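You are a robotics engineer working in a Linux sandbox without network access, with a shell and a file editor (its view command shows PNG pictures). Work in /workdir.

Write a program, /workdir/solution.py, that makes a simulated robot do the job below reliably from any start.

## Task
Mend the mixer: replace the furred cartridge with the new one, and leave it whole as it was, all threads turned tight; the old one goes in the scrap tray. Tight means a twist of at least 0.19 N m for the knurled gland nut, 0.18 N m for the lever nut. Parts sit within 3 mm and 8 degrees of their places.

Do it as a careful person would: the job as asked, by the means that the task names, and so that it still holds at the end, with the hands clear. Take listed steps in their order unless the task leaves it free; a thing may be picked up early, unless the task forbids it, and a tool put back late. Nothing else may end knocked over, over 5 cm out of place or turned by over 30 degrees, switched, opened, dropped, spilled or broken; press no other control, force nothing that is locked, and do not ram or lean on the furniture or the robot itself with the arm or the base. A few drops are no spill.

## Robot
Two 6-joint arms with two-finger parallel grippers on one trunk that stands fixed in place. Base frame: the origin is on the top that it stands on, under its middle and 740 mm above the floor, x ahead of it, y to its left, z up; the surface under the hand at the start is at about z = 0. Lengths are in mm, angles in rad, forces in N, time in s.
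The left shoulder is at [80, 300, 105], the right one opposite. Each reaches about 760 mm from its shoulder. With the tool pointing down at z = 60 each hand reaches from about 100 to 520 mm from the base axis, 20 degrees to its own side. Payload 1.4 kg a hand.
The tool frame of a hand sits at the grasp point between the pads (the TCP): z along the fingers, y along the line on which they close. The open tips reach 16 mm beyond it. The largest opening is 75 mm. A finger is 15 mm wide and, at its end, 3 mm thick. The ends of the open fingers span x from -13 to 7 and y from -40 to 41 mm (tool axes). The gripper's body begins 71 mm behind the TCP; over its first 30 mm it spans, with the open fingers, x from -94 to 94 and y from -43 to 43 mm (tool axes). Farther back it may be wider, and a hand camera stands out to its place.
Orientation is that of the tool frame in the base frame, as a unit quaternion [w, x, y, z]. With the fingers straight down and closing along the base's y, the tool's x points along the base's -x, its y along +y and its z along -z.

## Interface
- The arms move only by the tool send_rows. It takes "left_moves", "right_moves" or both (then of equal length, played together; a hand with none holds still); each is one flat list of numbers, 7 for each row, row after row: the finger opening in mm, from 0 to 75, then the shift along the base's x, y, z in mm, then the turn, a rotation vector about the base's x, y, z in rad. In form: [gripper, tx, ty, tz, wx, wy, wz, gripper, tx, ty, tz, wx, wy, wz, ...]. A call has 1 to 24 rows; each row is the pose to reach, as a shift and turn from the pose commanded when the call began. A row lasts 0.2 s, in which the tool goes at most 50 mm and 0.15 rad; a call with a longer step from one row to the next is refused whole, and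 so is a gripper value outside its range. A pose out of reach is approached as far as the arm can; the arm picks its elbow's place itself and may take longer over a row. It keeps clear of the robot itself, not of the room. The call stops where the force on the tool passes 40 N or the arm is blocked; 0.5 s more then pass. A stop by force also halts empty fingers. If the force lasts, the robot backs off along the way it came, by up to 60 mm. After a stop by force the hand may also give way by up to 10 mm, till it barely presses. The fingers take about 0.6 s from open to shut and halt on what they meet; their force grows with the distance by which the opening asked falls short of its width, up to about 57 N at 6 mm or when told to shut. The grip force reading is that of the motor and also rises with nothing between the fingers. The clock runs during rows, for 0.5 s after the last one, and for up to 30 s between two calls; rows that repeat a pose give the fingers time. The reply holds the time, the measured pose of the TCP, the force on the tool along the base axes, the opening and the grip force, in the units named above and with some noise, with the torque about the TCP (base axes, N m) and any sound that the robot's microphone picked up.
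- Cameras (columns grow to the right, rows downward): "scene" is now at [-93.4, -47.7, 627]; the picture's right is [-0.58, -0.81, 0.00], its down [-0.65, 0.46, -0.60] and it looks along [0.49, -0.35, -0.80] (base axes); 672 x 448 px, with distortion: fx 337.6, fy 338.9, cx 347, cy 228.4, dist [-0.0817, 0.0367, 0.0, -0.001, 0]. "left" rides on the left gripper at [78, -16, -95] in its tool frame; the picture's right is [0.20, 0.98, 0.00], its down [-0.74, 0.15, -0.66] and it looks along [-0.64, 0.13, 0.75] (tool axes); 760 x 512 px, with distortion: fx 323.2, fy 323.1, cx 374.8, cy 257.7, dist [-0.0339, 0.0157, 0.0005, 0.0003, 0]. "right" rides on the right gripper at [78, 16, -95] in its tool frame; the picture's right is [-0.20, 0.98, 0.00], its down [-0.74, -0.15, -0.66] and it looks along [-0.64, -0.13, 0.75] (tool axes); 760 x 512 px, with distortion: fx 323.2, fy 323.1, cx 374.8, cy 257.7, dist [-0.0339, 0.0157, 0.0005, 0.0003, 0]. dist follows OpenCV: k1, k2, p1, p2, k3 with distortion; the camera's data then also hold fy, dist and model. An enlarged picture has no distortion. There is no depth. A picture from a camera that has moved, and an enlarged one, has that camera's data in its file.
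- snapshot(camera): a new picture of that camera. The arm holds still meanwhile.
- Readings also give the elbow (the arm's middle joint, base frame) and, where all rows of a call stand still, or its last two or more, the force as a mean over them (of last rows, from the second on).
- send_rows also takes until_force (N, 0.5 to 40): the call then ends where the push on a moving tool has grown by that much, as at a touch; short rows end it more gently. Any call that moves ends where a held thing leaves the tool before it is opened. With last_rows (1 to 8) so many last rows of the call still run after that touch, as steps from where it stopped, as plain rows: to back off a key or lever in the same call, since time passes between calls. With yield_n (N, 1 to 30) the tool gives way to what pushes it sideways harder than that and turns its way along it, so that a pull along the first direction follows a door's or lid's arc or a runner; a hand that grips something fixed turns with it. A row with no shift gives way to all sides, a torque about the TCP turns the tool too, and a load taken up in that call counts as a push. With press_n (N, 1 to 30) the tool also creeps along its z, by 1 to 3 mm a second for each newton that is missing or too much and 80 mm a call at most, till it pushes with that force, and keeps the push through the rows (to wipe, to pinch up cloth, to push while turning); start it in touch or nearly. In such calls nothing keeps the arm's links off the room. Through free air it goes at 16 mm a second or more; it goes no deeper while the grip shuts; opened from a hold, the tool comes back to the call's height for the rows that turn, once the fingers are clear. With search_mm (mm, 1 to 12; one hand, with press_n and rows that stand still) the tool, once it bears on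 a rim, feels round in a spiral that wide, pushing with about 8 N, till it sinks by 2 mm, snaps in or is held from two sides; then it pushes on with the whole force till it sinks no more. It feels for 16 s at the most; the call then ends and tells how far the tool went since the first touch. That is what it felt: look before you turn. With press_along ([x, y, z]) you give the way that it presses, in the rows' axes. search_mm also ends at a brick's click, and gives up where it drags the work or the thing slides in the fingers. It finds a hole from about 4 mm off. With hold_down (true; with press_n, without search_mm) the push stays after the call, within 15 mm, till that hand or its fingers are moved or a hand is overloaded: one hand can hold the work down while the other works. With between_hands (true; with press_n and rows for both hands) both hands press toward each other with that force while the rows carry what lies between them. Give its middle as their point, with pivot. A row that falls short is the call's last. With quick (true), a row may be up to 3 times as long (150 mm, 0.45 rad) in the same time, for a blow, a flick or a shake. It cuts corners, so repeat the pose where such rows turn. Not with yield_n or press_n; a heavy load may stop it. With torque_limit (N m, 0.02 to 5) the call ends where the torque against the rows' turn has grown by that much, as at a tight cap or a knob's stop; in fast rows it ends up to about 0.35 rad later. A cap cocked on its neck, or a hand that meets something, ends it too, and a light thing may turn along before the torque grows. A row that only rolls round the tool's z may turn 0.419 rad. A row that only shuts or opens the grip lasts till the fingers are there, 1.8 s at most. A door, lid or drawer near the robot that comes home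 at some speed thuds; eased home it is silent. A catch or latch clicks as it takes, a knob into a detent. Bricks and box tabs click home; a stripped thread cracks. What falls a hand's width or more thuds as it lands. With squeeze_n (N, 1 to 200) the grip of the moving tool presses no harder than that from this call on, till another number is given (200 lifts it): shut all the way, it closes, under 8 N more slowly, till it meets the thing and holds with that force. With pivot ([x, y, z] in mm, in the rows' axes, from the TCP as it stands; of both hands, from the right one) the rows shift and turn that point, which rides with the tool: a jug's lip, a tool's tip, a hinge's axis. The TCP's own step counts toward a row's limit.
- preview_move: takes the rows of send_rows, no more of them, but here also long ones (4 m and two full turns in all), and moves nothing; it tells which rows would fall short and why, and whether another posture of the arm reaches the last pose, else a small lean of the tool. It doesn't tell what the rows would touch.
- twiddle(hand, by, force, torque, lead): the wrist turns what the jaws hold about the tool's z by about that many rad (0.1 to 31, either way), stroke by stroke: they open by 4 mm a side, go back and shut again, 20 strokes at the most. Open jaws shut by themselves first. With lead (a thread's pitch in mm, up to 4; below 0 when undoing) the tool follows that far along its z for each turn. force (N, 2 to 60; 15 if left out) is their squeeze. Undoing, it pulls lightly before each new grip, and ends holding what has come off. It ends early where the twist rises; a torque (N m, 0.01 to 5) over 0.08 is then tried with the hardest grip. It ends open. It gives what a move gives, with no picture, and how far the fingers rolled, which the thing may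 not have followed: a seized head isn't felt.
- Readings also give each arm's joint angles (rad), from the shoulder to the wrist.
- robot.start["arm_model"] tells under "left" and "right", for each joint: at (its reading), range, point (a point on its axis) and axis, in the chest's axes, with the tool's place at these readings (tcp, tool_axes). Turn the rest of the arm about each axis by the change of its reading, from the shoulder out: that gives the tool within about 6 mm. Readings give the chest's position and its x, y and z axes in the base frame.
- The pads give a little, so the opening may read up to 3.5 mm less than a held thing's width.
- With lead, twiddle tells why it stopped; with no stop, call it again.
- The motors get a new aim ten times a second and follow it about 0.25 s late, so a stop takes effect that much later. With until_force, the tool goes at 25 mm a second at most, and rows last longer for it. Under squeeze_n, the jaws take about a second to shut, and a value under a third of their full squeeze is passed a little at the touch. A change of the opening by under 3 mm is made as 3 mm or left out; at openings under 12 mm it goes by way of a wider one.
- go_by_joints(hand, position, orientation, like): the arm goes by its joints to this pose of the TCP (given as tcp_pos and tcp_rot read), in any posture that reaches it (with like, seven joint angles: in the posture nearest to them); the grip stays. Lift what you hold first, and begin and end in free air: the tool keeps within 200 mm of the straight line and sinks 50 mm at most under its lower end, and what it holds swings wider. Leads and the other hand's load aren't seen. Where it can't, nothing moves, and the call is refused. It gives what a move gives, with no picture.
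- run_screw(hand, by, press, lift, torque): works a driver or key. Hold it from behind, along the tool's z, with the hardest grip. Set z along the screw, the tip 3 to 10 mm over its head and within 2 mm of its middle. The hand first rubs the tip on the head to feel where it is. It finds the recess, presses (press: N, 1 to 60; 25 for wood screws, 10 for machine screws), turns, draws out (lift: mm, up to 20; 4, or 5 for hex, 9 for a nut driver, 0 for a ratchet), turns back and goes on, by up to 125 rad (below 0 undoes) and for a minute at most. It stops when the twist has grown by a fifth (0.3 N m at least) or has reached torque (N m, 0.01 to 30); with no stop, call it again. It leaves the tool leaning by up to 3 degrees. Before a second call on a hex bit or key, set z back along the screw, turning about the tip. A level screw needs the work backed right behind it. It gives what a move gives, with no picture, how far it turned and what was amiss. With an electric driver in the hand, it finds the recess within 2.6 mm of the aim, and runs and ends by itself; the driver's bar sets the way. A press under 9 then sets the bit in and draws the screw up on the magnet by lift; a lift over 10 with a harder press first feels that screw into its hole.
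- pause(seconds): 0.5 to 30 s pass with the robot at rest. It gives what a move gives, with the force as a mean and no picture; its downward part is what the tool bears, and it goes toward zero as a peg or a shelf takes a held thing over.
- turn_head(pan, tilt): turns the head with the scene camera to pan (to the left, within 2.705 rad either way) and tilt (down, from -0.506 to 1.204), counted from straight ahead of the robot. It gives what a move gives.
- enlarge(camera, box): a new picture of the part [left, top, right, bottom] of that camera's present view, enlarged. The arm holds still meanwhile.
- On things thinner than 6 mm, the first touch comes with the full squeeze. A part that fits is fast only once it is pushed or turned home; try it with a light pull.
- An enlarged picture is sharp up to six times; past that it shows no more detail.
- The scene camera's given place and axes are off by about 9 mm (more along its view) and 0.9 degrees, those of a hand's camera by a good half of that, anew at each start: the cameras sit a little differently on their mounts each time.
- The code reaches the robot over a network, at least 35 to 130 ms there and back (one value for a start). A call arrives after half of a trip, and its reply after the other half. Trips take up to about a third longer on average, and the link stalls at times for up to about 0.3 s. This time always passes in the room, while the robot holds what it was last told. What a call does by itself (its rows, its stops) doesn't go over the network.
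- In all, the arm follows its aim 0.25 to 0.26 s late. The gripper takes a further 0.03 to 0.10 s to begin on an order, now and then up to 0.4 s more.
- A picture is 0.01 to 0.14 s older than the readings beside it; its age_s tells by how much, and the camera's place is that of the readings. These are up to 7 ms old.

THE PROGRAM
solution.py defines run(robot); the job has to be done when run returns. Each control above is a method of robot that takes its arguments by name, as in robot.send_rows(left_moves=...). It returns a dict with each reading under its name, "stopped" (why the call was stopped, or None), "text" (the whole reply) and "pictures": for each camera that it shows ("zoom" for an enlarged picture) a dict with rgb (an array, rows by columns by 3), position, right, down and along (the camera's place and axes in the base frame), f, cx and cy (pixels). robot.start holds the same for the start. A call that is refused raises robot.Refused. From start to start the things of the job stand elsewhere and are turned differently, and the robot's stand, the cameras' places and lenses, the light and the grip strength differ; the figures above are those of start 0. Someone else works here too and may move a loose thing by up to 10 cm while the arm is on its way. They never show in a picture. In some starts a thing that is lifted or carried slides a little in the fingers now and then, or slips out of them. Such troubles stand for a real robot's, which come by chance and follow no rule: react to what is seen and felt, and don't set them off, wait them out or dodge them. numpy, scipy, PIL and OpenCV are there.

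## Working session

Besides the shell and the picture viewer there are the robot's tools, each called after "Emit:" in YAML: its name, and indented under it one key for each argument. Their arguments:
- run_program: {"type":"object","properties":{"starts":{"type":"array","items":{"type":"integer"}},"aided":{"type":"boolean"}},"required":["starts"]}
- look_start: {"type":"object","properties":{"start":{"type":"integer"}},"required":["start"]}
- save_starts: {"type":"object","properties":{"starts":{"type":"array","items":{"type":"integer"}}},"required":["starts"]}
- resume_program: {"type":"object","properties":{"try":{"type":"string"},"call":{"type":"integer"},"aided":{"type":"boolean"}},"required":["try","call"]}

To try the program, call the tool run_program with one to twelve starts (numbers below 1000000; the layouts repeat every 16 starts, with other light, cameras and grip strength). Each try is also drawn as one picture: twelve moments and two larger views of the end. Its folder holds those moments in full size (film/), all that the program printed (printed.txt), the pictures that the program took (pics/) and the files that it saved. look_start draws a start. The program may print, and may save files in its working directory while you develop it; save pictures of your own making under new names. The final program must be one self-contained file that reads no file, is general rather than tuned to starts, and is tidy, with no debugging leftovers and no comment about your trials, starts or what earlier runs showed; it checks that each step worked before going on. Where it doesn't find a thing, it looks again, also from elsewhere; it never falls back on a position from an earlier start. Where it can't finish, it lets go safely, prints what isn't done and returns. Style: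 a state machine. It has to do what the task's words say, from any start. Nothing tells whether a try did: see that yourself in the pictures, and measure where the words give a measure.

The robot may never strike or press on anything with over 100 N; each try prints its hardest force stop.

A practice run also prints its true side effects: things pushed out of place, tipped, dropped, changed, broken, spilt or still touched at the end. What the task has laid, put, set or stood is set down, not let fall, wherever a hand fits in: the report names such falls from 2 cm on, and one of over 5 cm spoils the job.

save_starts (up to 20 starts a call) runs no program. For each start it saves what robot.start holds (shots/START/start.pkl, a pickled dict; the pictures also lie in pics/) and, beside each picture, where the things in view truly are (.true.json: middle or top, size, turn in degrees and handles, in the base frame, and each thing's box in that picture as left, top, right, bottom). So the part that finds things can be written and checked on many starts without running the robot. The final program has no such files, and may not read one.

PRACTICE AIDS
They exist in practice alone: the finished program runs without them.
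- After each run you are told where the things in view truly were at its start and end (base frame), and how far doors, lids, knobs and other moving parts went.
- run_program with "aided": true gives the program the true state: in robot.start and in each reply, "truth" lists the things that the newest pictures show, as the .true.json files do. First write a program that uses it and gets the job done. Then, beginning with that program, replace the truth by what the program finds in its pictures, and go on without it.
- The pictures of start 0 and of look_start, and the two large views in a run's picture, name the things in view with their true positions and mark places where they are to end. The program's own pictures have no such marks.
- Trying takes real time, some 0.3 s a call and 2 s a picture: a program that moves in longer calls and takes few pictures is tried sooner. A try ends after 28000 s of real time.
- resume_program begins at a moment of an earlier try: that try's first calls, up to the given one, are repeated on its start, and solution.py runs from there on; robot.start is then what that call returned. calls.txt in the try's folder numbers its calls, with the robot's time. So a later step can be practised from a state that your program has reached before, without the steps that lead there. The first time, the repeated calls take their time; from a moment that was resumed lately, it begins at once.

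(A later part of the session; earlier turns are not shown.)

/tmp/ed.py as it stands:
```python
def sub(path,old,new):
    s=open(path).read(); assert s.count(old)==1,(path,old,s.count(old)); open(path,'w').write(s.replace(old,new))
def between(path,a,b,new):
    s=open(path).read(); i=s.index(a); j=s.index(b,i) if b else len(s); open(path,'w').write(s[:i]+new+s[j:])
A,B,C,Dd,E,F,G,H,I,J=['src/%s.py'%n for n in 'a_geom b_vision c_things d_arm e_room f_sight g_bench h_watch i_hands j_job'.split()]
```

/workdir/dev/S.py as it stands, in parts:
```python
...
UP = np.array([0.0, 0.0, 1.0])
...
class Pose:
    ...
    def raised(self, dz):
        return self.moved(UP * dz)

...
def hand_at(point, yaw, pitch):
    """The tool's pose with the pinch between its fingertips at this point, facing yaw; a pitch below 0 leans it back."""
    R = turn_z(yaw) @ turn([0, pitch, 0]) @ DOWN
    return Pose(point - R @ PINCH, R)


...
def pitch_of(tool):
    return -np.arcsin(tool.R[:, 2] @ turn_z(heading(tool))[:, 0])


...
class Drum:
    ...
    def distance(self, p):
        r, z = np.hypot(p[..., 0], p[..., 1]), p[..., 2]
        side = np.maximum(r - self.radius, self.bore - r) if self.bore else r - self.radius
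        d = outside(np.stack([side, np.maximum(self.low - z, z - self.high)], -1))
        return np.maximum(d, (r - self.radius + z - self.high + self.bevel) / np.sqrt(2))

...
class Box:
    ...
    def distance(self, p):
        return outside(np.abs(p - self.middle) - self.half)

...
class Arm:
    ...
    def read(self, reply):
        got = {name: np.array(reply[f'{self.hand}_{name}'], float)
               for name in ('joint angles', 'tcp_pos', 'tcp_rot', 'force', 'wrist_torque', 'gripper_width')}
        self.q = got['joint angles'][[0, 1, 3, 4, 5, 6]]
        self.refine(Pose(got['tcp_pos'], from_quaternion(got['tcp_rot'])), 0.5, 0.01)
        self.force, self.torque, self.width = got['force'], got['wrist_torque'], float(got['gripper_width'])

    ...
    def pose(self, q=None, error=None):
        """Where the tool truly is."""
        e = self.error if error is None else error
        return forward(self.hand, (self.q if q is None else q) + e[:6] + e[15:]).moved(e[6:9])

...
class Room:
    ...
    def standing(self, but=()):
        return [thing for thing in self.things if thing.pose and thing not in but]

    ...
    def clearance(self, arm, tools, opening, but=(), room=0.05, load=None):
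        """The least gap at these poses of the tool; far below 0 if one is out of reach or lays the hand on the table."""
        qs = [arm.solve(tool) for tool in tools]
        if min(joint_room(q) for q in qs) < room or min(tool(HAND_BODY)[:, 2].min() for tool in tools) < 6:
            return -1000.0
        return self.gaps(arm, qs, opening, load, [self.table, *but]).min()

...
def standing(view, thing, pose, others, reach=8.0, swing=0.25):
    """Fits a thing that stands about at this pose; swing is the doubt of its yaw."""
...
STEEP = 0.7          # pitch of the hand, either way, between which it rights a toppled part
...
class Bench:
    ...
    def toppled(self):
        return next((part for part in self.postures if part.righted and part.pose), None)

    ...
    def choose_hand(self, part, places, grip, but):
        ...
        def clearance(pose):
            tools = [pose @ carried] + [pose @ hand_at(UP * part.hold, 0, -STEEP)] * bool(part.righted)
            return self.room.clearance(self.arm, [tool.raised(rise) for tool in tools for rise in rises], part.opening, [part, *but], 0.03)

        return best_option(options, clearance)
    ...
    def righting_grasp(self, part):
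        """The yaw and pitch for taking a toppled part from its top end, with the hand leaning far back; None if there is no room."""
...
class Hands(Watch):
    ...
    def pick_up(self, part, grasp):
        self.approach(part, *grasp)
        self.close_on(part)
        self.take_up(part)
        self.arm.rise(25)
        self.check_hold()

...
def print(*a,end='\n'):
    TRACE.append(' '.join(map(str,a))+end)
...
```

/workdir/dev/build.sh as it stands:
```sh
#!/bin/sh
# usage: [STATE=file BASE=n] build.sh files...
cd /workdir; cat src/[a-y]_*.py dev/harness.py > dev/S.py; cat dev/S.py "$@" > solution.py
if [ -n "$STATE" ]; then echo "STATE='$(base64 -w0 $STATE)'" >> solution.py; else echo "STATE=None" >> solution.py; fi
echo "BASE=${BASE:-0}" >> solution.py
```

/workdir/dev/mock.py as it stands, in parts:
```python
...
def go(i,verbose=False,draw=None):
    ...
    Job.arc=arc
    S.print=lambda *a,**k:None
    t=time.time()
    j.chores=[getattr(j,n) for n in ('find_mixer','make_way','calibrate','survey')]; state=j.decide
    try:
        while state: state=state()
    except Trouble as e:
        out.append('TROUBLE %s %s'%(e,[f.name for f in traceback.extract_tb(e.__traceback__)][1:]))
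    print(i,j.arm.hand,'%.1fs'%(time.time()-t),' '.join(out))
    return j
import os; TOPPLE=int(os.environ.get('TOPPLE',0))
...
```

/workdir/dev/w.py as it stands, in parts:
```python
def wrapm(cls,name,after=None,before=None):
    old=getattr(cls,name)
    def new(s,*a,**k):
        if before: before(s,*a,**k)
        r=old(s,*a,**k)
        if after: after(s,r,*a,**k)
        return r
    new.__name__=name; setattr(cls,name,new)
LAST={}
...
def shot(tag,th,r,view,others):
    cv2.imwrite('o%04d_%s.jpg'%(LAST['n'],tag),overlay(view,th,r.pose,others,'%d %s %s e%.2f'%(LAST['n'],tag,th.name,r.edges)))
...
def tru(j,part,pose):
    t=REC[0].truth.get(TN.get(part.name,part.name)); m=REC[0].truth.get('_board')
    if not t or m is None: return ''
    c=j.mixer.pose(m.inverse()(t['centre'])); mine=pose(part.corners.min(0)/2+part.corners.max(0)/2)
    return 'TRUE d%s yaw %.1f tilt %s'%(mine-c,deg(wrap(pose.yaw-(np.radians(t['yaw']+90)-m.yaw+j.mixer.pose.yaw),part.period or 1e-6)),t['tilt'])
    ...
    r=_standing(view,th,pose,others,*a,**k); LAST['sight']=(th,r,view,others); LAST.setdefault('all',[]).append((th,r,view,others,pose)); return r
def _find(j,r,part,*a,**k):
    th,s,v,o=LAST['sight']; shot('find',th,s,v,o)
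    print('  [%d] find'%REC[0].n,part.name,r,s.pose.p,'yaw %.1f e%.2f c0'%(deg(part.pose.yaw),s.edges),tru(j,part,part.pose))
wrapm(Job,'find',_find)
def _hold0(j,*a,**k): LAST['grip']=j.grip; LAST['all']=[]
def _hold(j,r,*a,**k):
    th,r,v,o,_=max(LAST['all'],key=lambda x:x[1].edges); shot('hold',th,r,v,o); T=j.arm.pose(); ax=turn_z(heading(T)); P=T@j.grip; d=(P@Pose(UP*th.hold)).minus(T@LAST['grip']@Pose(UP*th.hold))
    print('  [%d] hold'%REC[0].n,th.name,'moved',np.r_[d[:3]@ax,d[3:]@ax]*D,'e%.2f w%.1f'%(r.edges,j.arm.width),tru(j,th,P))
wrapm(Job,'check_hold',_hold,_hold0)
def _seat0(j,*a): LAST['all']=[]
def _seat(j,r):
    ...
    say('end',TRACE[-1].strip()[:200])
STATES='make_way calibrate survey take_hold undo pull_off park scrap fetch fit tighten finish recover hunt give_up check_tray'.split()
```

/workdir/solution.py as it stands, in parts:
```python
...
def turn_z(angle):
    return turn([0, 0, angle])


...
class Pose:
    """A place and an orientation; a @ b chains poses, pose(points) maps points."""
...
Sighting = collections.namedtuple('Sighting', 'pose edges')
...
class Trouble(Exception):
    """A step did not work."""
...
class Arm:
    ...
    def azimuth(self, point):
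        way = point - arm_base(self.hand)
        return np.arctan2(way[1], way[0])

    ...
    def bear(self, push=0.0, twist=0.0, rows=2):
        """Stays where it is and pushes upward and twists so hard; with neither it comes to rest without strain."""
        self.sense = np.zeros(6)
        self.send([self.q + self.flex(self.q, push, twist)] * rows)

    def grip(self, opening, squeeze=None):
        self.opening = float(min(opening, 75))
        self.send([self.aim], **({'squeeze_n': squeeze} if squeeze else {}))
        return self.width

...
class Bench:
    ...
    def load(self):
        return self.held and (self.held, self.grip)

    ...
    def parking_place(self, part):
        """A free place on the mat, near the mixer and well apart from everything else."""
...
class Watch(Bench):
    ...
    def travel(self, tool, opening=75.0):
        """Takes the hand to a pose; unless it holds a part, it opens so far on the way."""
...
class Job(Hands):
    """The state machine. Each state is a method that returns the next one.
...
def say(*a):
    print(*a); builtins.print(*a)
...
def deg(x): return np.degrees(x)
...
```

```bash
cd /workdir && python3 - <<'EOF'
exec(open('/tmp/ed.py').read())
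sub(G,'''            tools = [pose @ carried] + [pose @ hand_at(UP * part.hold, 0, -STEEP)] * bool(part.righted)
            return self.room.clearance(self.arm, [tool.raised(rise) for tool in tools for rise in rises], part.opening, [part, *but], 0.03)
''','''            tools = [(pose @ carried).raised(rise) for rise in rises]
            if part.righted and pitch_of(carried) < 0:
                tools += [pose @ hand_at(UP * (part.hold + rise), 0, -STEEP) for rise in rises]
            return self.room.clearance(self.arm, tools, part.opening, [part, *but], 0.03)
''')
s=open('dev/mock.py').read()
s=s.replace("""[1:]))
    print(i,""","""[1:]))
        f=j.toppled()
        if f: out.append('\\n    at %s yaw %.1f near %s'%(f.pose.p,f.pose.yaw,[(t.name,int(t.distance(f.pose(f.corners)).min())) for t in j.room.standing([f,j.room.table]) if t.distance(f.pose(f.corners)).min()<60]))
    print(i,""")
open('dev/mock.py','w').write(s)
EOF
cat src/[a-y]_*.py dev/harness.py > dev/S.py; TOPPLE=1 python3 dev/mock.py | cut -c1-230
```

```text
0 right 8.1s lev(-0.0 -0.2) arc3.6 ->(384,-120) 
   TOPPLE2 r393 lev(1.2 -0.6) ->(119,83) lev(-1.6 -0.2) ->(383,-120) lev(1.4 -0.7) ->(288,72) lev(-0.8 -0.2) ->(151,91) chr(-0.0 -0.2) ->(384,-120) 
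   TOPPLE2 r378 chr(1.4 -0.7) ->(387,-440) chr(1.3 -0.2) ->(343,-472) chr(1.4 -0.7) ->(384,-132) red(-0.0 -0.2) ->(408,-216) 
   TOPPLE1 r359 red(1.7 -0.7) ->(396,-420) gla(-0.0 -0.2) arc3.8 ->(408,-216) 
   TOPPLE2 r371 gla(1.6 -0.7) ->(262,-467) gla(-1.6 -0.6) ->(288,-468) whi(-0.0 -0.2) ->(408,-216) 
   TOPPLE1 r338 whi(0.2 -0.2) ->(205,-530) whi(1.6 -0.7) ->(204,-516) fur(-0.0 -0.2) ->(318,-307) new(0.2 -0.2) whi(-0.0 -0.2) gla(0.0 -0.2) red(-0.0 -0.2) chr(-0.2 -0.2) lev(-0.0 -0.2) lev(-0.0 -0.2)
1 left 8.2s lev(-0.0 -0.2) arc3.2 ->(240,96) 
   TOPPLE1 r212 lev(-0.0 -0.2) ->(372,300) lev(-1.4 -0.7) ->(240,96) lev(0.5 -0.2) ->(404,339) chr(-0.0 -0.2) ->(156,48) 
   TOPPLE2 r220 chr(0.6 -0.7) ->(152,56) chr(-1.6 -0.2) ->(307,436) chr(-1.4 -0.7) ->(156,48) red(-0.0 -0.2) ->(360,276) 
   TOPPLE1 r291 red(-0.3 -0.2) ->(387,275) red(-1.4 -0.7) ->(360,420) gla(-0.0 -0.2) arc3.8 ->(360,276) 
   TOPPLE1 r307 gla(-0.5 -0.7) ->(228,192) whi(-0.0 -0.2) ->(360,276) 
   TOPPLE1 r326 whi(0.7 -0.7) ->(264,288) fur(-0.0 -0.8) ->(330,-190) new(0.2 -0.2) whi(0.2 -0.2) gla(0.2 -0.2) red(-0.0 -0.2) chr(0.2 -0.2) lev(-0.0 -0.2) lev(-0.8 -0.1)
2 right 6.6s lev(-0.0 -0.3) arc2.2 ->(144,-36) 
   TOPPLE1 r286 lev(-0.5 -0.7) ->(144,-48) lev(-0.4 -0.2) ->(334,-12) chr(-0.0 -0.3) ->(216,-84) 
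   TOPPLE1 r243 chr(-0.8 -0.7) ->(216,-84) red(-0.0 -0.2) ->(132,12) 
   TOPPLE1 r340 red(1.9 -0.3) ->(254,-178) red(1.4 -0.7) ->(252,-180) gla(-0.0 -0.3) arc3.6 ->(324,-264) 
   TOPPLE2 r227 gla(1.2 -0.7) ->(322,-276) gla(-1.6 -0.6) ->(324,-264) whi(-0.0 -0.2) ->(132,12) 
   TOPPLE1 r304 whi(0.6 -0.7) ->(324,-360) fur(-0.0 -0.2) ->(403,-148) new(-0.0 -0.3) whi(-0.4 -0.2) gla(-0.0 -0.2) red(-0.6 -0.2) chr(-0.6 -0.3) lev(-0.0 -0.3) lev(-0.0 -0.2)
3 right 6.3s lev(0.0 -0.2) arc3.6 ->(168,-60) 
   TOPPLE2 r270 lev(0.2 -0.6) ->(275,35) lev(-1.3 -0.2) ->(228,36) lev(-1.4 -0.7) ->(276,36) lev(-0.6 -0.2) ->(178,67) chr(0.0 -0.2) ->(156,-84) 
   TOPPLE1 r195 chr(0.4 -0.2) ->(160,-124) chr(1.4 -0.7) ->(432,-72) red(0.0 -0.2) ->(168,-72) 
   TOPPLE1 r221 red(-1.0 -0.2) ->(229,14) red(-1.4 -0.7) ->(288,-468) gla(0.0 -0.2) arc3.8 ->(156,-84) 
   TOPPLE1 r293 TROUBLE the hand cannot get at the gland nut ['right', 'choose_grasp'] 
    at [127.53 -14.39  -6.  ] yaw 0.4 near [('post', 52), ('lever', 8)]
4 right 6.8s lev(0.0 -0.2) arc3.4 ->(384,-108) 
   TOPPLE2 r383 lev(-1.0 -0.6) ->(251,-12) lev(1.6 -0.7) ->(264,-24) lev(-0.5 -0.2) ->(190,91) chr(-0.0 -0.2) ->(336,-360) 
   TOPPLE2 r278 chr(-0.0 -0.7) ->(363,-323) chr(1.3 -0.2) ->(380,-324) chr(1.4 -0.7) ->(336,-360) red(0.0 -0.2) ->(384,-108) 
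   TOPPLE1 r383 red(-1.7 -0.7) ->(336,12) gla(-0.0 -0.2) arc4.0 ->(384,-108) 
   TOPPLE2 r384 gla(-1.0 -0.7) ->(394,-120) gla(-1.3 -0.2) ->(385,-107) gla(-1.4 -0.7) ->(396,-84) whi(-0.0 -0.2) ->(144,-48) 
   TOPPLE1 r288 whi(0.7 -0.6) ->(408,-456) fur(-0.0 -0.2) ->(230,-490) new(-0.0 -0.2) whi(0.2 -0.2) gla(-0.0 -0.2) red(-0.2 -0.2) chr(-0.0 -0.2) lev(-0.0 -0.2) lev(-0.0 -0.2)
5 right 6.5s lev(-0.0 -0.3) arc2.4 ->(144,-48) 
   TOPPLE1 r281 lev(0.0 -0.4) ->(216,-95) lev(-1.4 -0.7) ->(156,-60) lev(-0.5 -0.2) ->(342,-192) chr(-0.0 -0.3) ->(228,-96) 
   TOPPLE2 r306 chr(-1.2 -0.7) ->(222,-102) chr(1.4 -0.2) ->(233,-89) chr(-1.4 -0.7) ->(228,-96) red(-0.0 -0.2) ->(132,0) 
   TOPPLE1 r275 red(1.9 -0.2) ->(131,-3) red(0.2 -0.7) ->(432,-192) gla(-0.0 -0.2) arc3.8 ->(288,-144) 
   TOPPLE1 r205 gla(0.4 -0.2) ->(325,-300) gla(-1.4 -0.7) ->(360,-288) whi(-0.0 -0.2) ->(132,0) 
   TOPPLE1 r318 TROUBLE the hand cannot get at the white ring ['right', 'choose_grasp'] 
    at [160.33   2.05  -6.  ] yaw 1.5 near [('mixer', 7), ('lever nut', 48)]
6 left 7.4s lev(-0.0 -0.2) arc3.4 ->(348,312) 
   TOPPLE2 r300 lev(-0.0 -0.6) ->(347,311) lev(-1.6 -0.2) ->(348,312) lev(-1.4 -0.7) ->(348,312) lev(0.5 -0.2) ->(451,417) chr(-0.0 -0.2) ->(444,312) 
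   TOPPLE2 r334 chr(0.6 -0.6) ->(186,139) chr(-1.4 -0.2) ->(197,124) chr(-1.4 -0.7) ->(444,312) red(-0.0 -0.2) ->(228,108) 
   TOPPLE1 r281 red(0.0 -0.4) ->(218,117) red(1.6 -0.7) ->(228,120) gla(-0.0 -0.2) arc3.8 ->(300,396) 
   TOPPLE2 r283 gla(-0.0 -0.7) ->(298,395) gla(1.6 -0.7) ->(300,396) whi(-0.0 -0.2) ->(132,48) 
   TOPPLE1 r257 whi(-1.1 -0.6) ->(326,493) whi(-1.6 -0.7) ->(372,480) fur(-0.0 -0.6) ->(312,-172) new(-0.0 -0.2) whi(-0.0 -0.2) gla(-0.0 -0.2) red(-0.0 -0.2) chr(0.4 -0.2) lev(0.0 -0.2) lev(-0.0 -0.2)
7 left 3.6s lev(0.0 -0.2) arc3.2 ->(228,96) 
   TOPPLE1 r229 lev(1.4 -0.1) ->(360,300) lev(-1.6 -0.7) ->(348,300) lev(0.5 -0.2) ->(194,30) chr(0.0 -0.2) ->(444,300) 
   TOPPLE2 r405 chr(-0.6 -0.7) ->(447,311) chr(-1.3 -0.2) ->(368,411) chr(-1.4 -0.7) ->(444,300) red(0.0 -0.2) ->(240,96) 
   TOPPLE1 r214 red(1.1 -0.7) ->(360,384) gla(0.0 -0.2) arc3.8 ->(240,96) 
   TOPPLE2 r290 TROUBLE the hand cannot get at the gland nut ['right', 'choose_grasp'] 
    at [285.18 115.89  -6.  ] yaw 0.2 near [('mixer', 6), ('furred cartridge', 26), ('white ring', 50)]
8 right 7.4s lev(-0.0 -0.3) arc2.4 ->(324,-36) 
   TOPPLE1 r427 lev(0.8 -0.7) ->(192,-72) lev(-0.4 -0.2) ->(347,-12) chr(-0.0 -0.3) ->(252,-120) 
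   TOPPLE2 r256 chr(-0.0 -0.7) ->(245,-126) chr(-1.4 -0.2) ->(258,-113) chr(1.4 -0.7) ->(252,-120) red(-0.0 -0.2) ->(132,-84) 
   TOPPLE1 r259 red(-1.2 -0.7) TROUBLE there is no place for the red ring ['park', 'parking_place']
9 right 8.5s lev(0.0 -0.2) arc3.4 ->(192,-72) 
   TOPPLE2 r285 lev(-1.4 -0.6) ->(143,11) lev(1.5 -0.2) ->(228,36) lev(-1.4 -0.7) ->(276,36) lev(-0.6 -0.2) ->(181,-30) chr(0.0 -0.2) ->(444,-168) 
   TOPPLE2 r416 chr(-1.4 -0.7) ->(153,75) chr(1.3 -0.2) ->(295,-436) chr(1.4 -0.7) ->(444,-168) red(0.0 -0.2) ->(216,-84) 
   TOPPLE1 r279 red(1.3 -0.2) ->(205,39) red(-1.4 -0.7) ->(132,72) gla(0.0 -0.2) arc3.8 ->(204,48) 
   TOPPLE2 r427 gla(-0.2 -0.7) ->(286,-419) gla(-1.6 -0.6) ->(264,-300) whi(0.0 -0.2) ->(216,-84) 
   TOPPLE1 r307 whi(-1.1 -0.6) ->(300,-408) fur(0.0 -0.2) ->(412,-309) new(-0.6 -0.2) whi(-0.0 -0.2) gla(-0.2 -0.2) red(-0.0 -0.2) chr(-0.0 -0.2) lev(-0.0 -0.2) lev(-0.0 -0.2)
10 right 9.6s lev(-0.0 -0.2) arc3.6 ->(132,-48) 
   TOPPLE2 r305 lev(0.2 -0.6) ->(167,59) lev(-1.6 -0.6) ->(276,36) lev(-0.7 -0.2) ->(177,91) chr(-0.0 -0.2) ->(132,-48) 
   TOPPLE2 r279 chr(0.4 -0.7) ->(387,-358) chr(1.5 -0.2) ->(392,-435) chr(1.4 -0.7) ->(384,-348) red(-0.0 -0.2) ->(132,-48) 
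   TOPPLE1 r233 red(-1.0 -0.1) ->(131,-51) red(-0.2 -0.7) ->(408,-444) gla(-0.0 -0.2) arc3.8 ->(132,-48) 
   TOPPLE2 r249 gla(0.6 -0.7) ->(358,22) gla(-1.3 -0.2) ->(361,-528) gla(-1.4 -0.7) ->(348,24) whi(-0.0 -0.2) ->(132,-48) 
   TOPPLE1 r263 whi(1.5 -0.1) ->(217,26) whi(-1.4 -0.7) ->(360,-528) fur(-0.0 -0.2) ->(230,-440) new(0.0 -0.2) whi(-0.0 -0.2) gla(-0.0 -0.2) red(-0.0 -0.2) chr(-0.0 -0.2) lev(-0.0 -0.2) lev(-0.0 -0.2)
11 right 4.4s lev(-0.0 -0.2) arc2.2 ->(156,-60) 
   TOPPLE1 r253 lev(0.9 -0.4) ->(240,-107) lev(-1.4 -0.7) ->(156,-60) lev(-0.4 -0.2) ->(275,-84) chr(0.0 -0.3) ->(324,-276) 
   TOPPLE1 r237 chr(0.3 -0.7) ->(324,-276) red(-0.0 -0.2) ->(132,0) 
   TOPPLE1 r296 red(0.9 -0.7) ->(360,-372) gla(-0.0 -0.2) arc3.8 ->(276,-192) 
   TOPPLE2 r157 gla(1.5 -0.7) ->(262,-204) gla(-1.6 -0.2) ->(265,-203) gla(-1.4 -0.7) ->(264,-192) whi(-0.0 -0.2) ->(132,0) 
   TOPPLE1 r335 TROUBLE the hand cannot get at the white ring ['right', 'choose_grasp'] 
    at [79.34 35.09 -6.  ] yaw 0.1 near [('post', 32), ('mixer', 42)]
12 right 1.8s lev(0.0 -0.2) arc2.4 ->(240,-108) 
   TOPPLE1 r273 lev(-0.1 -0.7) ->(228,-96) lev(-0.2 -0.2) ->(329,-165) chr(0.0 -0.3) ->(396,-108) 
   TOPPLE1 r459 chr(0.0 -0.7) ->(396,-108) red(0.0 -0.2) ->(132,96) 
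   TOPPLE1 r366 TROUBLE the hand cannot get at the red ring ['right', 'choose_grasp'] 
    at [102.6   63.55  -6.  ] yaw 1.3 near [('post', 58), ('mixer', 56)]
13 right 5.9s lev(-0.0 -0.2) arc3.6 ->(312,-24) 
   TOPPLE1 r384 lev(-0.7 -0.2) ->(312,-23) lev(-1.4 -0.7) ->(312,-24) lev(-0.4 -0.2) ->(192,18) chr(-0.0 -0.2) ->(420,-156) 
   TOPPLE1 r410 chr(-0.8 -0.7) ->(420,-132) red(-0.0 -0.2) ->(408,-228) 
   TOPPLE1 r379 red(1.1 -0.7) ->(384,24) gla(-0.0 -0.2) arc3.8 ->(252,-48) 
   TOPPLE1 r331 gla(-1.2 -0.2) ->(168,-130) gla(1.4 -0.6) ->(252,-48) whi(-0.0 -0.2) ->(408,-228) 
   TOPPLE1 r375 whi(1.2 -0.7) ->(300,72) fur(-0.0 -0.2) ->(280,-490) new(-0.0 -0.2) whi(-0.0 -0.2) gla(-0.0 -0.2) red(-0.0 -0.2) chr(-0.2 -0.2) lev(-0.0 -0.2) lev(-0.0 -0.2)
14 right 3.1s lev(-0.0 -0.3) arc2.4 ->(144,-48) 
   TOPPLE1 r238 lev(-0.1 -0.2) ->(228,-95) lev(1.6 -0.7) ->(156,-60) lev(-0.5 -0.2) ->(264,-122) chr(-0.0 -0.3) ->(336,-192) 
   TOPPLE2 r298 chr(-0.0 -0.7) ->(339,-206) chr(-1.6 -0.6) ->(336,-192) red(-0.0 -0.2) ->(132,0) 
   TOPPLE1 r289 TROUBLE the hand cannot get at the red ring ['right', 'choose_grasp'] 
    at [108.73 -14.62  -6.  ] yaw -2.4 near [('post', 41), ('lever nut', 35)]
15 right 6.6s lev(-0.0 -0.2) arc3.6 ->(384,-204) 
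   TOPPLE2 r307 lev(1.6 -0.6) ->(383,-204) lev(1.3 -0.2) ->(396,-191) lev(1.4 -0.7) ->(384,-204) lev(-0.7 -0.2) ->(190,91) chr(-0.0 -0.2) ->(264,24) 
   TOPPLE2 r376 chr(-1.2 -0.7) ->(259,16) chr(-1.3 -0.2) ->(392,-287) chr(-1.4 -0.7) ->(264,24) red(-0.0 -0.2) ->(132,-48) 
   TOPPLE1 r243 red(-0.0 -0.2) ->(387,-300) red(1.6 -0.7) ->(396,-276) gla(-0.0 -0.2) arc3.8 ->(132,-48) 
   TOPPLE2 r279 gla(0.2 -0.7) ->(394,-407) gla(-1.6 -0.6) ->(396,-396) whi(-0.0 -0.2) ->(132,-48) 
   TOPPLE1 r280 whi(1.9 -0.2) ->(290,-445) whi(1.6 -0.7) ->(300,-444) fur(-0.0 -0.2) ->(252,-315) new(-0.0 -0.2) whi(-0.0 -0.2) gla(-0.0 -0.2) red(-0.0 -0.2) chr(-0.0 -0.2) lev(0.0 -0.2) lev(0.2 -0.2)
```

```bash
cd /workdir && python3 - <<'EOF'
s=open('dev/w.py').read()
a=s.index('def _find('); b=s.index('def _hold0')
s=s[:a]+'''def _find(j,r,part,*a,**k):
    th,s,v,o=LAST['sight']; shot('find',th,s,v,o)
    print('  [%d] find'%REC[0].n,part.name,part.whole.postures.index(part),r is not None,s.pose.p,'yaw %.1f e%.2f'%(deg((r or s.pose).yaw),s.edges),tru(j,part,r or s.pose))
wrapm(Job,'sight',_find)
def _exam(j,r,part,point):
    f=next((f for f in part.postures if f.pose),None)
    if r: shot('exam',f,Sighting(f.pose,0),LAST['view'],())
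    print('  [%d] examined'%REC[0].n,part.name,r,r and (part.postures.index(f),f.pose.p,'yaw %.0f'%deg(f.pose.yaw),tru(j,f,f.pose)))
wrapm(Job,'examine',_exam)
'''+s[b:]
s=s.replace("hunt give_up","hunt right give_up")
open('dev/w.py','w').write(s)
EOF
cat > dev/exp_drop.py <<'EOF'


MOST_TROUBLES=20
DROPPED=set(); FLIPPED=set(); RNG=[None]
def rng():
    if RNG[0] is None: RNG[0]=np.random.default_rng(int(abs(REC[0].start['right_tcp_pos'][0]*1000+REC[0].start['left_tcp_pos'][2]*10)))
    return RNG[0]
def drop(j):
    part=j.held; DROPPED.add(part); place=j.parking_place(part); r=rng()
    for _ in range(30):
        az=j.arm.azimuth(place.p)
        tool=hand_at(place.p+UP*r.uniform(70,110),az+r.choice([-1.8,1.8]),.75) if r.random()<.6 else hand_at(place.p+UP*r.uniform(70,110),az+r.uniform(-1.2,1.2),-.95)
        if j.room.clearance(j.arm,[tool],75,load=j.load())>15: break
    else: return
    j.travel(tool); j.arm.grip(75); j.arm.bear(rows=3); j.arm.grip(0)
    raise Trouble('INJECTED drop of '+part.name)
_park=Job.park
def park(j):
    if j.held.whole is j.held and j.held not in DROPPED and (j.held.name[-4:]!='ring' or rng().random()<.3) and (j.held.name!='lever' or rng().random()<0): drop(j)
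    DROPPED.add(j.held)
    return _park(j)
Job.park=park
_fit=Job.fit
def fit(j):
    if j.held not in DROPPED: drop(j)
    say('STOP'); return None
Job.fit=fit
_right=Job.right
def right(j):
    f=j.toppled()
    if f.period and len(f.whole.postures)==3 and f.whole not in FLIPPED and rng().random()<.4:
        P=f.pose@Pose(f.corners.mean(0)*[2,0,0],turn_z(np.pi)); keep=f.pose; f.pose=P
        g=j.righting_grasp(f)
        if g:
            FLIPPED.add(f.whole); say('INJECTED flip',f.name)
            f.pose=keep; j.fumbled=True
            j.pick_up(f,g); j.grip=j.grip@Pose(f.corners.mean(0)*[2,0,0],turn_z(np.pi))
            j.held,j.grip=f.righted,j.grip@f.frame
            return j.decide
        f.pose=keep
    return _right(j)
Job.right=right
EOF
dev/build.sh dev/w.py dev/exp_drop.py && python3 -c "import ast;ast.parse(open('/workdir/solution.py').read())"
```

```text
(no output)
```

Emit:
run_program:
  starts: [128,129,130,131,132,140]
  aided: true

```text
start 128: the program ran to its end; ended at 783 s after 722 calls; force stops 0; side effects: none; picture: runs/029_start128/film.png
truly, at the start (base frame, mm): new cartridge middle [136.0, -95.0, 45.0], turned -165.0 degrees; chrome sleeve middle [250.0, -80.0, 69.0], turned -90.0 degrees; mixer lever middle [222.0, -80.0, 108.0], turned -90.0 degrees; lever nut middle [250.0, -80.0, 124.0], turned -90.0 degrees; scrap tray top [318.0, -307.0, 4.0], turned 112.0 degrees; scrap tray middle [318.0, -307.0, 13.0], turned 112.0 degrees; leaflet middle [544.0, -32.0, 133.0], turned -84.0 degrees
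truly, at the end (base frame, mm): new cartridge middle [136.0, -95.0, 45.0], turned -165.0 degrees; chrome sleeve middle [250.0, -80.0, 69.0], turned -90.0 degrees; mixer lever middle [222.0, -80.0, 108.0], turned -89.0 degrees; lever nut middle [411.0, -114.0, 13.0], turned 31.0 degrees; scrap tray top [318.0, -307.0, 4.0], turned 112.0 degrees; scrap tray middle [318.0, -307.0, 13.0], turned 112.0 degrees; body wash bottle middle [35.0, -660.0, 52.0], turned -81.0 degrees
[76] TROUBLE INJECTED drop of lever nut ['_run_module_as_main', '_run_code', 'park', 'drop']
[152] TROUBLE the lever nut was not found ['_run_module_as_main', '_run_code', 'hunt']
[174] TROUBLE the lever nut is not where it was ['right', 'right', 'pick_up', 'approach', 'find']
[184] TROUBLE the lever nut is not where it was ['right', 'right', 'pick_up', 'approach', 'find']
[231] TROUBLE the lever nut is not where it was ['right', 'right', 'pick_up', 'approach', 'find']
[241] TROUBLE the lever nut is not where it was ['right', 'right', 'pick_up', 'approach', 'find']
[251] TROUBLE the lever nut is not where it was ['right', 'right', 'pick_up', 'approach', 'find']
[261] TROUBLE the lever nut is not where it was ['right', 'right', 'pick_up', 'approach', 'find']
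[271] TROUBLE the lever nut is not where it was ['right', 'right', 'pick_up', 'approach', 'find']
[281] TROUBLE the lever nut is not where it was ['right', 'right', 'pick_up', 'approach', 'find']
[358] TROUBLE the lever nut was not found ['_run_module_as_main', '_run_code', 'hunt']
[430] TROUBLE the lever nut was not found ['_run_module_as_main', '_run_code', 'hunt']
[441] TROUBLE the lever nut is not where it was ['right', 'right', 'pick_up', 'approach', 'find']
[514] TROUBLE the lever nut was not found ['_run_module_as_main', '_run_code', 'hunt']
[584] TROUBLE the lever nut is not where it was ['right', 'right', 'pick_up', 'approach', 'find']
[594] TROUBLE the lever nut is not where it was ['right', 'right', 'pick_up', 'approach', 'find']
[604] TROUBLE the lever nut is not where it was ['right', 'right', 'pick_up', 'approach', 'find']
[614] TROUBLE the lever nut is not where it was ['right', 'right', 'pick_up', 'approach', 'find']
[641] TROUBLE the lever nut is not where it was ['right', 'right', 'pick_up', 'approach', 'find']
[718] TROUBLE the lever nut was not found ['_run_module_as_main', '_run_code', 'hunt']
end Not done: the furred cartridge is not in the tray; the new cartridge is not fitted; the lever nut is not fitted

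start 129: the program ran to its end; ended at 1453 s after 1438 calls; force stops 0; side effects: none; picture: runs/029_start129/film.png
truly, at the start (base frame, mm): new cartridge middle [270.0, -25.0, 45.0], turned 147.0 degrees; chrome sleeve middle [350.0, 120.0, 69.0], turned -90.0 degrees; mixer lever middle [322.0, 120.0, 108.0], turned -90.0 degrees; lever nut middle [350.0, 120.0, 124.0], turned -90.0 degrees; scrap tray top [330.0, -190.0, 4.0], turned -90.0 degrees; scrap tray middle [330.0, -190.0, 13.0], turned -90.0 degrees; leaflet middle [647.0, 132.0, 133.0], turned -84.0 degrees; body wash bottle middle [135.0, -460.0, 52.0], turned -81.0 degrees
truly, at the end (base frame, mm): new cartridge middle [270.0, -25.0, 45.0], turned 147.0 degrees; chrome sleeve middle [350.0, 120.0, 69.0], turned -90.0 degrees; mixer lever middle [322.0, 120.0, 108.0], turned -89.0 degrees; lever nut middle [303.0, 2.0, 13.0], turned 160.0 degrees; scrap tray top [330.0, -190.0, 4.0], turned -90.0 degrees; scrap tray middle [330.0, -190.0, 13.0], turned -90.0 degrees
[91] TROUBLE INJECTED drop of lever nut ['_run_module_as_main', '_run_code', 'park', 'drop']
[158] TROUBLE the lever nut was not found ['_run_module_as_main', '_run_code', 'hunt']
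[228] TROUBLE the lever nut was not found ['_run_module_as_main', '_run_code', 'hunt']
[300] TROUBLE the lever nut was not found ['_run_module_as_main', '_run_code', 'hunt']
[374] TROUBLE the lever nut was not found ['_run_module_as_main', '_run_code', 'hunt']
[444] TROUBLE the lever nut was not found ['_run_module_as_main', '_run_code', 'hunt']
[518] TROUBLE the lever nut was not found ['_run_module_as_main', '_run_code', 'hunt']
[588] TROUBLE the lever nut was not found ['_run_module_as_main', '_run_code', 'hunt']
[660] TROUBLE the lever nut was not found ['_run_module_as_main', '_run_code', 'hunt']
[730] TROUBLE the lever nut was not found ['_run_module_as_main', '_run_code', 'hunt']
[800] TROUBLE the lever nut was not found ['_run_module_as_main', '_run_code', 'hunt']
[870] TROUBLE the lever nut was not found ['_run_module_as_main', '_run_code', 'hunt']
[938] TROUBLE the lever nut was not found ['_run_module_as_main', '_run_code', 'hunt']
[1010] TROUBLE the lever nut was not found ['_run_module_as_main', '_run_code', 'hunt']
[1082] TROUBLE the lever nut was not found ['_run_module_as_main', '_run_code', 'hunt']
[1152] TROUBLE the lever nut was not found ['_run_module_as_main', '_run_code', 'hunt']
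[1224] TROUBLE the lever nut was not found ['_run_module_as_main', '_run_code', 'hunt']
[1294] TROUBLE the lever nut was not found ['_run_module_as_main', '_run_code', 'hunt']
[1364] TROUBLE the lever nut was not found ['_run_module_as_main', '_run_code', 'hunt']
[1434] TROUBLE the lever nut was not found ['_run_module_as_main', '_run_code', 'hunt']
end Not done: the furred cartridge is not in the tray; the new cartridge is not fitted; the lever nut is not fitted

start 130: the program ran to its end; ended at 1590 s after 1137 calls; force stops 0; side effects: none; picture: runs/029_start130/film.png
truly, at the start (base frame, mm): new cartridge middle [475.0, -62.0, 45.0], turned -152.0 degrees; chrome sleeve middle [198.0, 85.0, 69.0], turned -45.0 degrees; mixer lever middle [178.0, 65.0, 108.0], turned -45.0 degrees; lever nut middle [198.0, 85.0, 124.0], turned -45.0 degrees; scrap tray top [403.0, -148.0, 4.0], turned -45.0 degrees; scrap tray middle [403.0, -148.0, 13.0], turned -45.0 degrees; body wash bottle middle [456.0, -477.0, 52.0], turned -36.0 degrees; leaflet middle [325.0, 336.0, 133.0], turned -53.0 degrees
truly, at the end (base frame, mm): new cartridge middle [475.0, -62.0, 45.0], turned -152.0 degrees; chrome sleeve middle [198.0, 85.0, 69.0], turned -45.0 degrees; mixer lever middle [178.0, 65.0, 108.0], turned -44.0 degrees; lever nut middle [55.0, 32.0, 8.0], turned 175.0 degrees; scrap tray top [403.0, -148.0, 4.0], turned -45.0 degrees; body wash bottle middle [456.0, -477.0, 52.0], turned -36.0 degrees; scrap tray middle [403.0, -148.0, 13.0], turned -45.0 degrees; leaflet middle [325.0, 336.0, 133.0], turned -53.0 degrees
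end']
   [162] ["right hand out of reach, approached as far as the arm can: row 15 (row 15: the arm would meet the robot's body; short by 13.0 mm and 0.052 rad)"]
[162] TROUBLE the arm fell short of a pose ['examine', 'visit', 'travel', 'follow', 'send']
[229] TROUBLE the lever nut was not found ['_run_module_as_main', '_run_code', 'hunt']
   [257] ["right hand out of reach, approached as far as the arm can: row 15 (row 15: the arm would meet the robot's body; short by 13.0 mm and 0.052 rad)"]
[257] TROUBLE the arm fell short of a pose ['examine', 'visit', 'travel', 'follow', 'send']
[326] TROUBLE the lever nut was not found ['_run_module_as_main', '_run_code', 'hunt']
[391] TROUBLE the lever nut was not found ['_run_module_as_main', '_run_code', 'hunt']
[456] TROUBLE the lever nut was not found ['_run_module_as_main', '_run_code', 'hunt']
[521] TROUBLE the lever nut was not found ['_run_module_as_main', '_run_code', 'hunt']
[588] TROUBLE the lever nut was not found ['_run_module_as_main', '_run_code', 'hunt']
[653] TROUBLE the lever nut was not found ['_run_module_as_main', '_run_code', 'hunt']
[718] TROUBLE the lever nut was not found ['_run_module_as_main', '_run_code', 'hunt']
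   [746] ["right hand out of reach, approached as far as the arm can: row 15 (row 15: the arm would meet the robot's body; short by 12.0 mm and 0.052 rad)"]
[746] TROUBLE the arm fell short of a pose ['examine', 'visit', 'travel', 'follow', 'send']
   [776] ["right hand out of reach, approached as far as the arm can: row 15 (row 15: the arm would meet the robot's body; short by 4.0 mm and 0.017 rad)"]
[776] TROUBLE the arm fell short of a pose ['examine', 'visit', 'travel', 'follow', 'send']
[843] TROUBLE the lever nut was not found ['_run_module_as_main', '_run_code', 'hunt']
[908] TROUBLE the lever nut was not found ['_run_module_as_main', '_run_code', 'hunt']
[973] TROUBLE the lever nut was not found ['_run_module_as_main', '_run_code', 'hunt']
[1038] TROUBLE the lever nut was not found ['_run_module_as_main', '_run_code', 'hunt']
   [1066] ["right hand out of reach, approached as far as the arm can: row 15 (row 15: the arm would meet the robot's body; short by 17.0 mm and 0.07 rad)"]
[1066] TROUBLE the arm fell short of a pose ['examine', 'visit', 'travel', 'follow', 'send']
[1133] TROUBLE the lever nut was not found ['_run_module_as_main', '_run_code', 'hunt']
end Not done: the furred cartridge is not in the tray; the new cartridge is not fitted; the lever nut is not fitted

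start 131: the program ran to its end; ended at 623 s after 575 calls; force stops 0; side effects: none; picture: runs/029_start131/film.png
truly, at the start (base frame, mm): new cartridge middle [460.0, -189.0, 45.0], turned -152.0 degrees; chrome sleeve middle [300.0, -130.0, 69.0], turned -90.0 degrees; mixer lever middle [272.0, -130.0, 108.0], turned -90.0 degrees; lever nut middle [300.0, -130.0, 124.0], turned -90.0 degrees; scrap tray top [376.0, -364.0, 4.0], turned 61.0 degrees; scrap tray middle [376.0, -364.0, 13.0], turned 61.0 degrees; leaflet middle [616.0, -116.0, 133.0], turned -91.0 degrees
truly, at the end (base frame, mm): new cartridge middle [460.0, -189.0, 45.0], turned -152.0 degrees; chrome sleeve middle [300.0, -130.0, 69.0], turned -90.0 degrees; mixer lever middle [271.0, -130.0, 108.0], turned -89.0 degrees; lever nut middle [164.0, -127.0, 13.0], turned -50.0 degrees; scrap tray middle [376.0, -364.0, 13.0], turned 61.0 degrees; leaflet middle [616.0, -116.0, 133.0], turned -91.0 degrees
(row 3: the arm would meet the robot's body; short by 8.0 mm and 0.0 rad)"]
[500] TROUBLE the arm fell short of a pose ['pick_up', 'approach', 'slide', 'follow', 'send']
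   [508] ["right hand out of reach, approached as far as the arm can: row 3 (row 3: the arm would meet the robot's body; short by 8.0 mm and 0.0 rad)"]
[508] TROUBLE the arm fell short of a pose ['pick_up', 'approach', 'slide', 'follow', 'send']
   [516] ["right hand out of reach, approached as far as the arm can: row 3 (row 3: the arm would meet the robot's body; short by 8.0 mm and 0.0 rad)"]
[516] TROUBLE the arm fell short of a pose ['pick_up', 'approach', 'slide', 'follow', 'send']
   [523] ["right hand out of reach, approached as far as the arm can: row 3 (row 3: the arm would meet the robot's body; short by 9.0 mm and 0.0 rad)"]
[523] TROUBLE the arm fell short of a pose ['pick_up', 'approach', 'slide', 'follow', 'send']
   [530] ["right hand out of reach, approached as far as the arm can: row 3 (row 3: the arm would meet the robot's body; short by 7.0 mm and 0.0 rad)"]
[530] TROUBLE the arm fell short of a pose ['pick_up', 'approach', 'slide', 'follow', 'send']
   [538] ["right hand out of reach, approached as far as the arm can: row 3 (row 3: the arm would meet the robot's body; short by 9.0 mm and 0.0 rad)"]
[538] TROUBLE the arm fell short of a pose ['pick_up', 'approach', 'slide', 'follow', 'send']
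   [545] ["right hand out of reach, approached as far as the arm can: row 3 (row 3: the arm would meet the robot's body; short by 7.0 mm and 0.0 rad)"]
[545] TROUBLE the arm fell short of a pose ['pick_up', 'approach', 'slide', 'follow', 'send']
   [553] ["right hand out of reach, approached as far as the arm can: row 3 (row 3: the arm would meet the robot's body; short by 7.0 mm and 0.0 rad)"]
[553] TROUBLE the arm fell short of a pose ['pick_up', 'approach', 'slide', 'follow', 'send']
   [561] ["right hand out of reach, approached as far as the arm can: row 3 (row 3: the arm would meet the robot's body; short by 7.0 mm and 0.0 rad)"]
[561] TROUBLE the arm fell short of a pose ['pick_up', 'approach', 'slide', 'follow', 'send']
   [569] ["right hand out of reach, approached as far as the arm can: row 3 (row 3: the arm would meet the robot's body; short by 8.0 mm and 0.0 rad)"]
[569] TROUBLE the arm fell short of a pose ['pick_up', 'approach', 'slide', 'follow', 'send']
end Not done: the furred cartridge is not in the tray; the new cartridge is not fitted; the lever nut is not fitted

start 132: the program ran to its end; ended at 795 s after 460 calls; force stops 0; side effects: none; picture: runs/029_start132/film.png
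truly, at the start (base frame, mm): new cartridge middle [358.0, -217.0, 45.0], turned 134.0 degrees; chrome sleeve middle [250.0, -180.0, 69.0], turned -90.0 degrees; mixer lever middle [222.0, -180.0, 108.0], turned -90.0 degrees; lever nut middle [250.0, -180.0, 124.0], turned -90.0 degrees; scrap tray top [230.0, -490.0, 4.0], turned -90.0 degrees; leaflet middle [546.0, -182.0, 133.0], turned -93.0 degrees; scrap tray middle [230.0, -490.0, 13.0], turned -90.0 degrees
truly, at the end (base frame, mm): new cartridge middle [358.0, -217.0, 45.0], turned 134.0 degrees; chrome sleeve middle [250.0, -180.0, 69.0], turned -90.0 degrees; mixer lever middle [222.0, -180.0, 108.0], turned -89.0 degrees; lever nut middle [249.0, -14.0, 13.0], turned 64.0 degrees; scrap tray top [230.0, -490.0, 4.0], turned -90.0 degrees; leaflet middle [546.0, -182.0, 133.0], turned -93.0 degrees
[91] TROUBLE INJECTED drop of lever nut ['_run_module_as_main', '_run_code', 'park', 'drop']
   [153] stopped in row 6 (right hand): the held thing left the tool; the commanded pose is now the measured one
[153] TROUBLE stopped in row 6 (right hand): the held thing left the tool; the commanded pose is now the ['park', 'set_down', 'slide', 'follow', 'send']
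[179] TROUBLE the lever nut is not where it was ['right', 'right', 'pick_up', 'approach', 'find']
INJECTED flip lever nut
[242] TROUBLE the lever nut is not where it was ['right', 'right', 'pick_up', 'approach', 'find']
[252] TROUBLE the lever nut is not where it was ['right', 'right', 'pick_up', 'approach', 'find']
[262] TROUBLE the lever nut is not where it was ['right', 'right', 'pick_up', 'approach', 'find']
[272] TROUBLE the lever nut is not where it was ['right', 'right', 'pick_up', 'approach', 'find']
[282] TROUBLE the lever nut is not where it was ['right', 'right', 'pick_up', 'approach', 'find']
[292] TROUBLE the lever nut is not where it was ['right', 'right', 'pick_up', 'approach', 'find']
[302] TROUBLE the lever nut is not where it was ['right', 'right', 'pick_up', 'approach', 'find']
[312] TROUBLE the lever nut is not where it was ['right', 'right', 'pick_up', 'approach', 'find']
[322] TROUBLE the lever nut is not where it was ['right', 'right', 'pick_up', 'approach', 'find']
[332] TROUBLE the lever nut is not where it was ['right', 'right', 'pick_up', 'approach', 'find']
[342] TROUBLE the lever nut is not where it was ['right', 'right', 'pick_up', 'approach', 'find']
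[352] TROUBLE the lever nut is not where it was ['right', 'right', 'pick_up', 'approach', 'find']
[415] TROUBLE the lever nut was not found ['_run_module_as_main', '_run_code', 'hunt']
[425] TROUBLE the lever nut is not where it was ['right', 'right', 'pick_up', 'approach', 'find']
[435] TROUBLE the lever nut is not where it was ['right', 'right', 'pick_up', 'approach', 'find']
[445] TROUBLE the lever nut is not where it was ['right', 'right', 'pick_up', 'approach', 'find']
[455] TROUBLE the lever nut is not where it was ['right', 'right', 'pick_up', 'approach', 'find']
end Not done: the furred cartridge is not in the tray; the new cartridge is not fitted; the lever nut is not fitted

start 140: the simulator could not run this start; take another
```

```bash
cd /workdir; cat dev/tr.sh; cat dev/mont.py; dev/tr.sh 029_start128 76 185 'settle|board' | cut -c1-260 | grep -v "find lever nut . False" | head -60
```

```text
#!/bin/sh
# tr.sh run from to
python3 - "$@" <<'P'
import sys,re
a,b=int(sys.argv[2]),int(sys.argv[3]); skip=sys.argv[4] if len(sys.argv)>4 else '^$'; n=0
for l in open('/workdir/runs/%s/trace.txt'%sys.argv[1]):
    m=re.match(r'\s*\[(\d+)\]',l)
    if m: n=int(m.group(1))
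    if a<=n<=b and not l.startswith(('  File','    ')) and not re.search(skip,l): print(re.sub(r'  +',' ',l.rstrip())[:260])
P
import cv2,numpy as np,sys,glob
def mont(files,out,cols=3,w=500,label=True):
    ims=[]
    for f in files:
        im=cv2.imread(f) if isinstance(f,str) else f
        im=cv2.resize(im,(w,int(w*512/760)),interpolation=cv2.INTER_AREA)
        if label and isinstance(f,str): cv2.putText(im,f.split('/')[-1][:-4],(4,16),0,0.55,(0,255,255),1,cv2.LINE_AA)
        ims.append(im)
    while len(ims)%cols: ims.append(ims[0]*0)
    cv2.imwrite(out,np.vstack([np.hstack(ims[i:i+cols]) for i in range(0,len(ims),cols)]))
if __name__=='__main__':
    mont(sys.argv[4:],sys.argv[1],int(sys.argv[2]),int(sys.argv[3]))
 [76] grip 0 -> 0.0 [ 383.4 -132.75 72.25] F [-0.7 0. 0.5] T [0.01 0.01 0. ]
TRUTH {'new car': ([136.0, -95.0, 45.0], -165.0, 0), 'chrome ': ([250.0, -80.0, 69.0], -90.0, 0), 'mixer l': ([222.0, -80.0, 108.0], -89.0, 0), 'lever n': ([411.0, -114.0, 13.0], 31.0, 84), 'scrap t': ([318.0, -307.0, 13.0], 112.0, 0), 'leaflet': ([544.0, -32.
[76] TROUBLE INJECTED drop of lever nut ['_run_module_as_main', '_run_code', 'park', 'drop']
park: INJECTED drop of lever nut
[76] 143s == recover lever nut ['lev']
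 [78] grip 18 -> 18.1 [ 383.09 -132.03 72.29] F [-0.7 0.1 0.1] T [ 0.03 -0.03 -0.04]
[79] 146s == hunt ['lev']
examine [(0, '-0.7 0.30'), (1, '0.2 0.40'), (1, '2.1 0.28'), (1, '-2.8 0.47'), (2, '0.0 0.34')] [ 409.65 -108.77 0.19]
examine [(0, '-0.7 0.36'), (1, '0.2 0.36'), (1, '2.1 0.36'), (1, '-3.0 0.39'), (2, '0.0 0.30')] [ 410.27 -110.73 0.14]
 [84] examined lever nut False False
 [103] find lever nut 1 True [ 409.28 -111.25 -0.1 ] yaw 105.7 e0.49 TRUE d[-2.61 1.16 -0.2 ] yaw -14.5 tilt 84
examine [(0, '-0.7 0.26'), (1, '0.1 0.31'), (1, '-2.9 0.30'), (1, '-1.1 0.44'), (2, '0.0 0.21')] [ 408.67 -111.37 -0.46]
 [108] examined lever nut False False
TRUTH {'new car': ([136.0, -95.0, 45.0], -165.0, 0), 'chrome ': ([250.0, -80.0, 69.0], -90.0, 0), 'mixer l': ([222.0, -80.0, 108.0], -89.0, 0), 'lever n': ([411.0, -114.0, 13.0], 31.0, 84), 'scrap t': ([318.0, -307.0, 13.0], 112.0, 0), 'leaflet': ([544.0, -32.
[152] TROUBLE the lever nut was not found ['_run_module_as_main', '_run_code', 'hunt']
hunt: the lever nut was not found
[152] 199s == recover ['lev']
 [154] grip 92 -> 74.5 [ 233.07 -428.61 189.72] F [ 0.1 -0.7 -0.3] T [-0.02 -0.02 0.05]
[154] 203s == hunt ['lev']
examine [(0, '-0.7 0.26'), (1, '0.1 0.30'), (1, '2.1 0.25'), (1, '-2.8 0.43'), (2, '0.0 0.26')] [ 408.47 -108.15 0.25]
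 [156] examined lever nut False False
 [163] find lever nut 1 True [ 411.56 -111.26 0.07] yaw -159.5 e0.49 TRUE d[-0.55 0.74 -0.03] yaw 80.3 tilt 84
examine [(0, '-0.7 0.35'), (1, '0.2 0.34'), (1, '-3.0 0.36'), (1, '1.9 0.55'), (2, '0.0 0.28')] [ 408.73 -111.98 -0.01]
examine [(0, '-0.7 0.34'), (1, '0.1 0.37'), (1, '3.0 0.36'), (1, '1.9 0.45'), (2, '-0.0 0.38')] [ 410.99 -114.08 -1.32]
 [171] examined lever nut True (1, array([ 410.99, -114.08, -1.32]), 'yaw 107', 'TRUE d[-0.91 -1.68 -1.43] yaw -13.5 tilt 84')
[171] 218s == right ['lev']
TRUTH {'new car': ([136.0, -95.0, 45.0], -165.0, 0), 'chrome ': ([250.0, -80.0, 69.0], -90.0, 0), 'mixer l': ([222.0, -80.0, 108.0], -89.0, 0), 'lever n': ([411.0, -114.0, 13.0], 31.0, 84), 'scrap t': ([318.0, -307.0, 13.0], 112.0, 0), 'leaflet': ([544.0, -32.
[174] TROUBLE the lever nut is not where it was ['right', 'right', 'pick_up', 'approach', 'find']
right: the lever nut is not where it was
[174] 226s == recover ['lev']
 [176] grip 64 -> 63.6 [ 410.45 -116.38 37.73] F [-1.2 0.1 0.2] T [ 0.03 0.03 -0.01]
[177] 230s == hunt ['lev']
examine [(0, '0.0 0.34'), (1, '0.3 0.35'), (1, '-2.8 0.31'), (1, '1.9 0.53'), (2, '0.0 0.35')] [ 409.98 -111.35 -0.01]
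examine [(0, '0.0 0.29'), (1, '0.3 0.40'), (1, '-2.9 0.34'), (1, '1.8 0.48'), (2, '0.0 0.36')] [ 409.73 -113.98 -0.55]
 [181] examined lever nut True (1, array([ 409.73, -113.98, -0.55]), 'yaw 103', 'TRUE d[-2.14 -1.57 -0.65] yaw -17.3 tilt 84')
[181] 238s == right ['lev']
TRUTH {'new car': ([136.0, -95.0, 45.0], -165.0, 0), 'chrome ': ([250.0, -80.0, 69.0], -90.0, 0), 'mixer l': ([222.0, -80.0, 108.0], -89.0, 0), 'lever n': ([411.0, -114.0, 13.0], 31.0, 84), 'scrap t': ([318.0, -307.0, 13.0], 112.0, 0), 'leaflet': ([544.0, -32.
[184] TROUBLE the lever nut is not where it was ['right', 'right', 'pick_up', 'approach', 'find']
right: the lever nut is not where it was
[184] 245s == recover ['lev']
```

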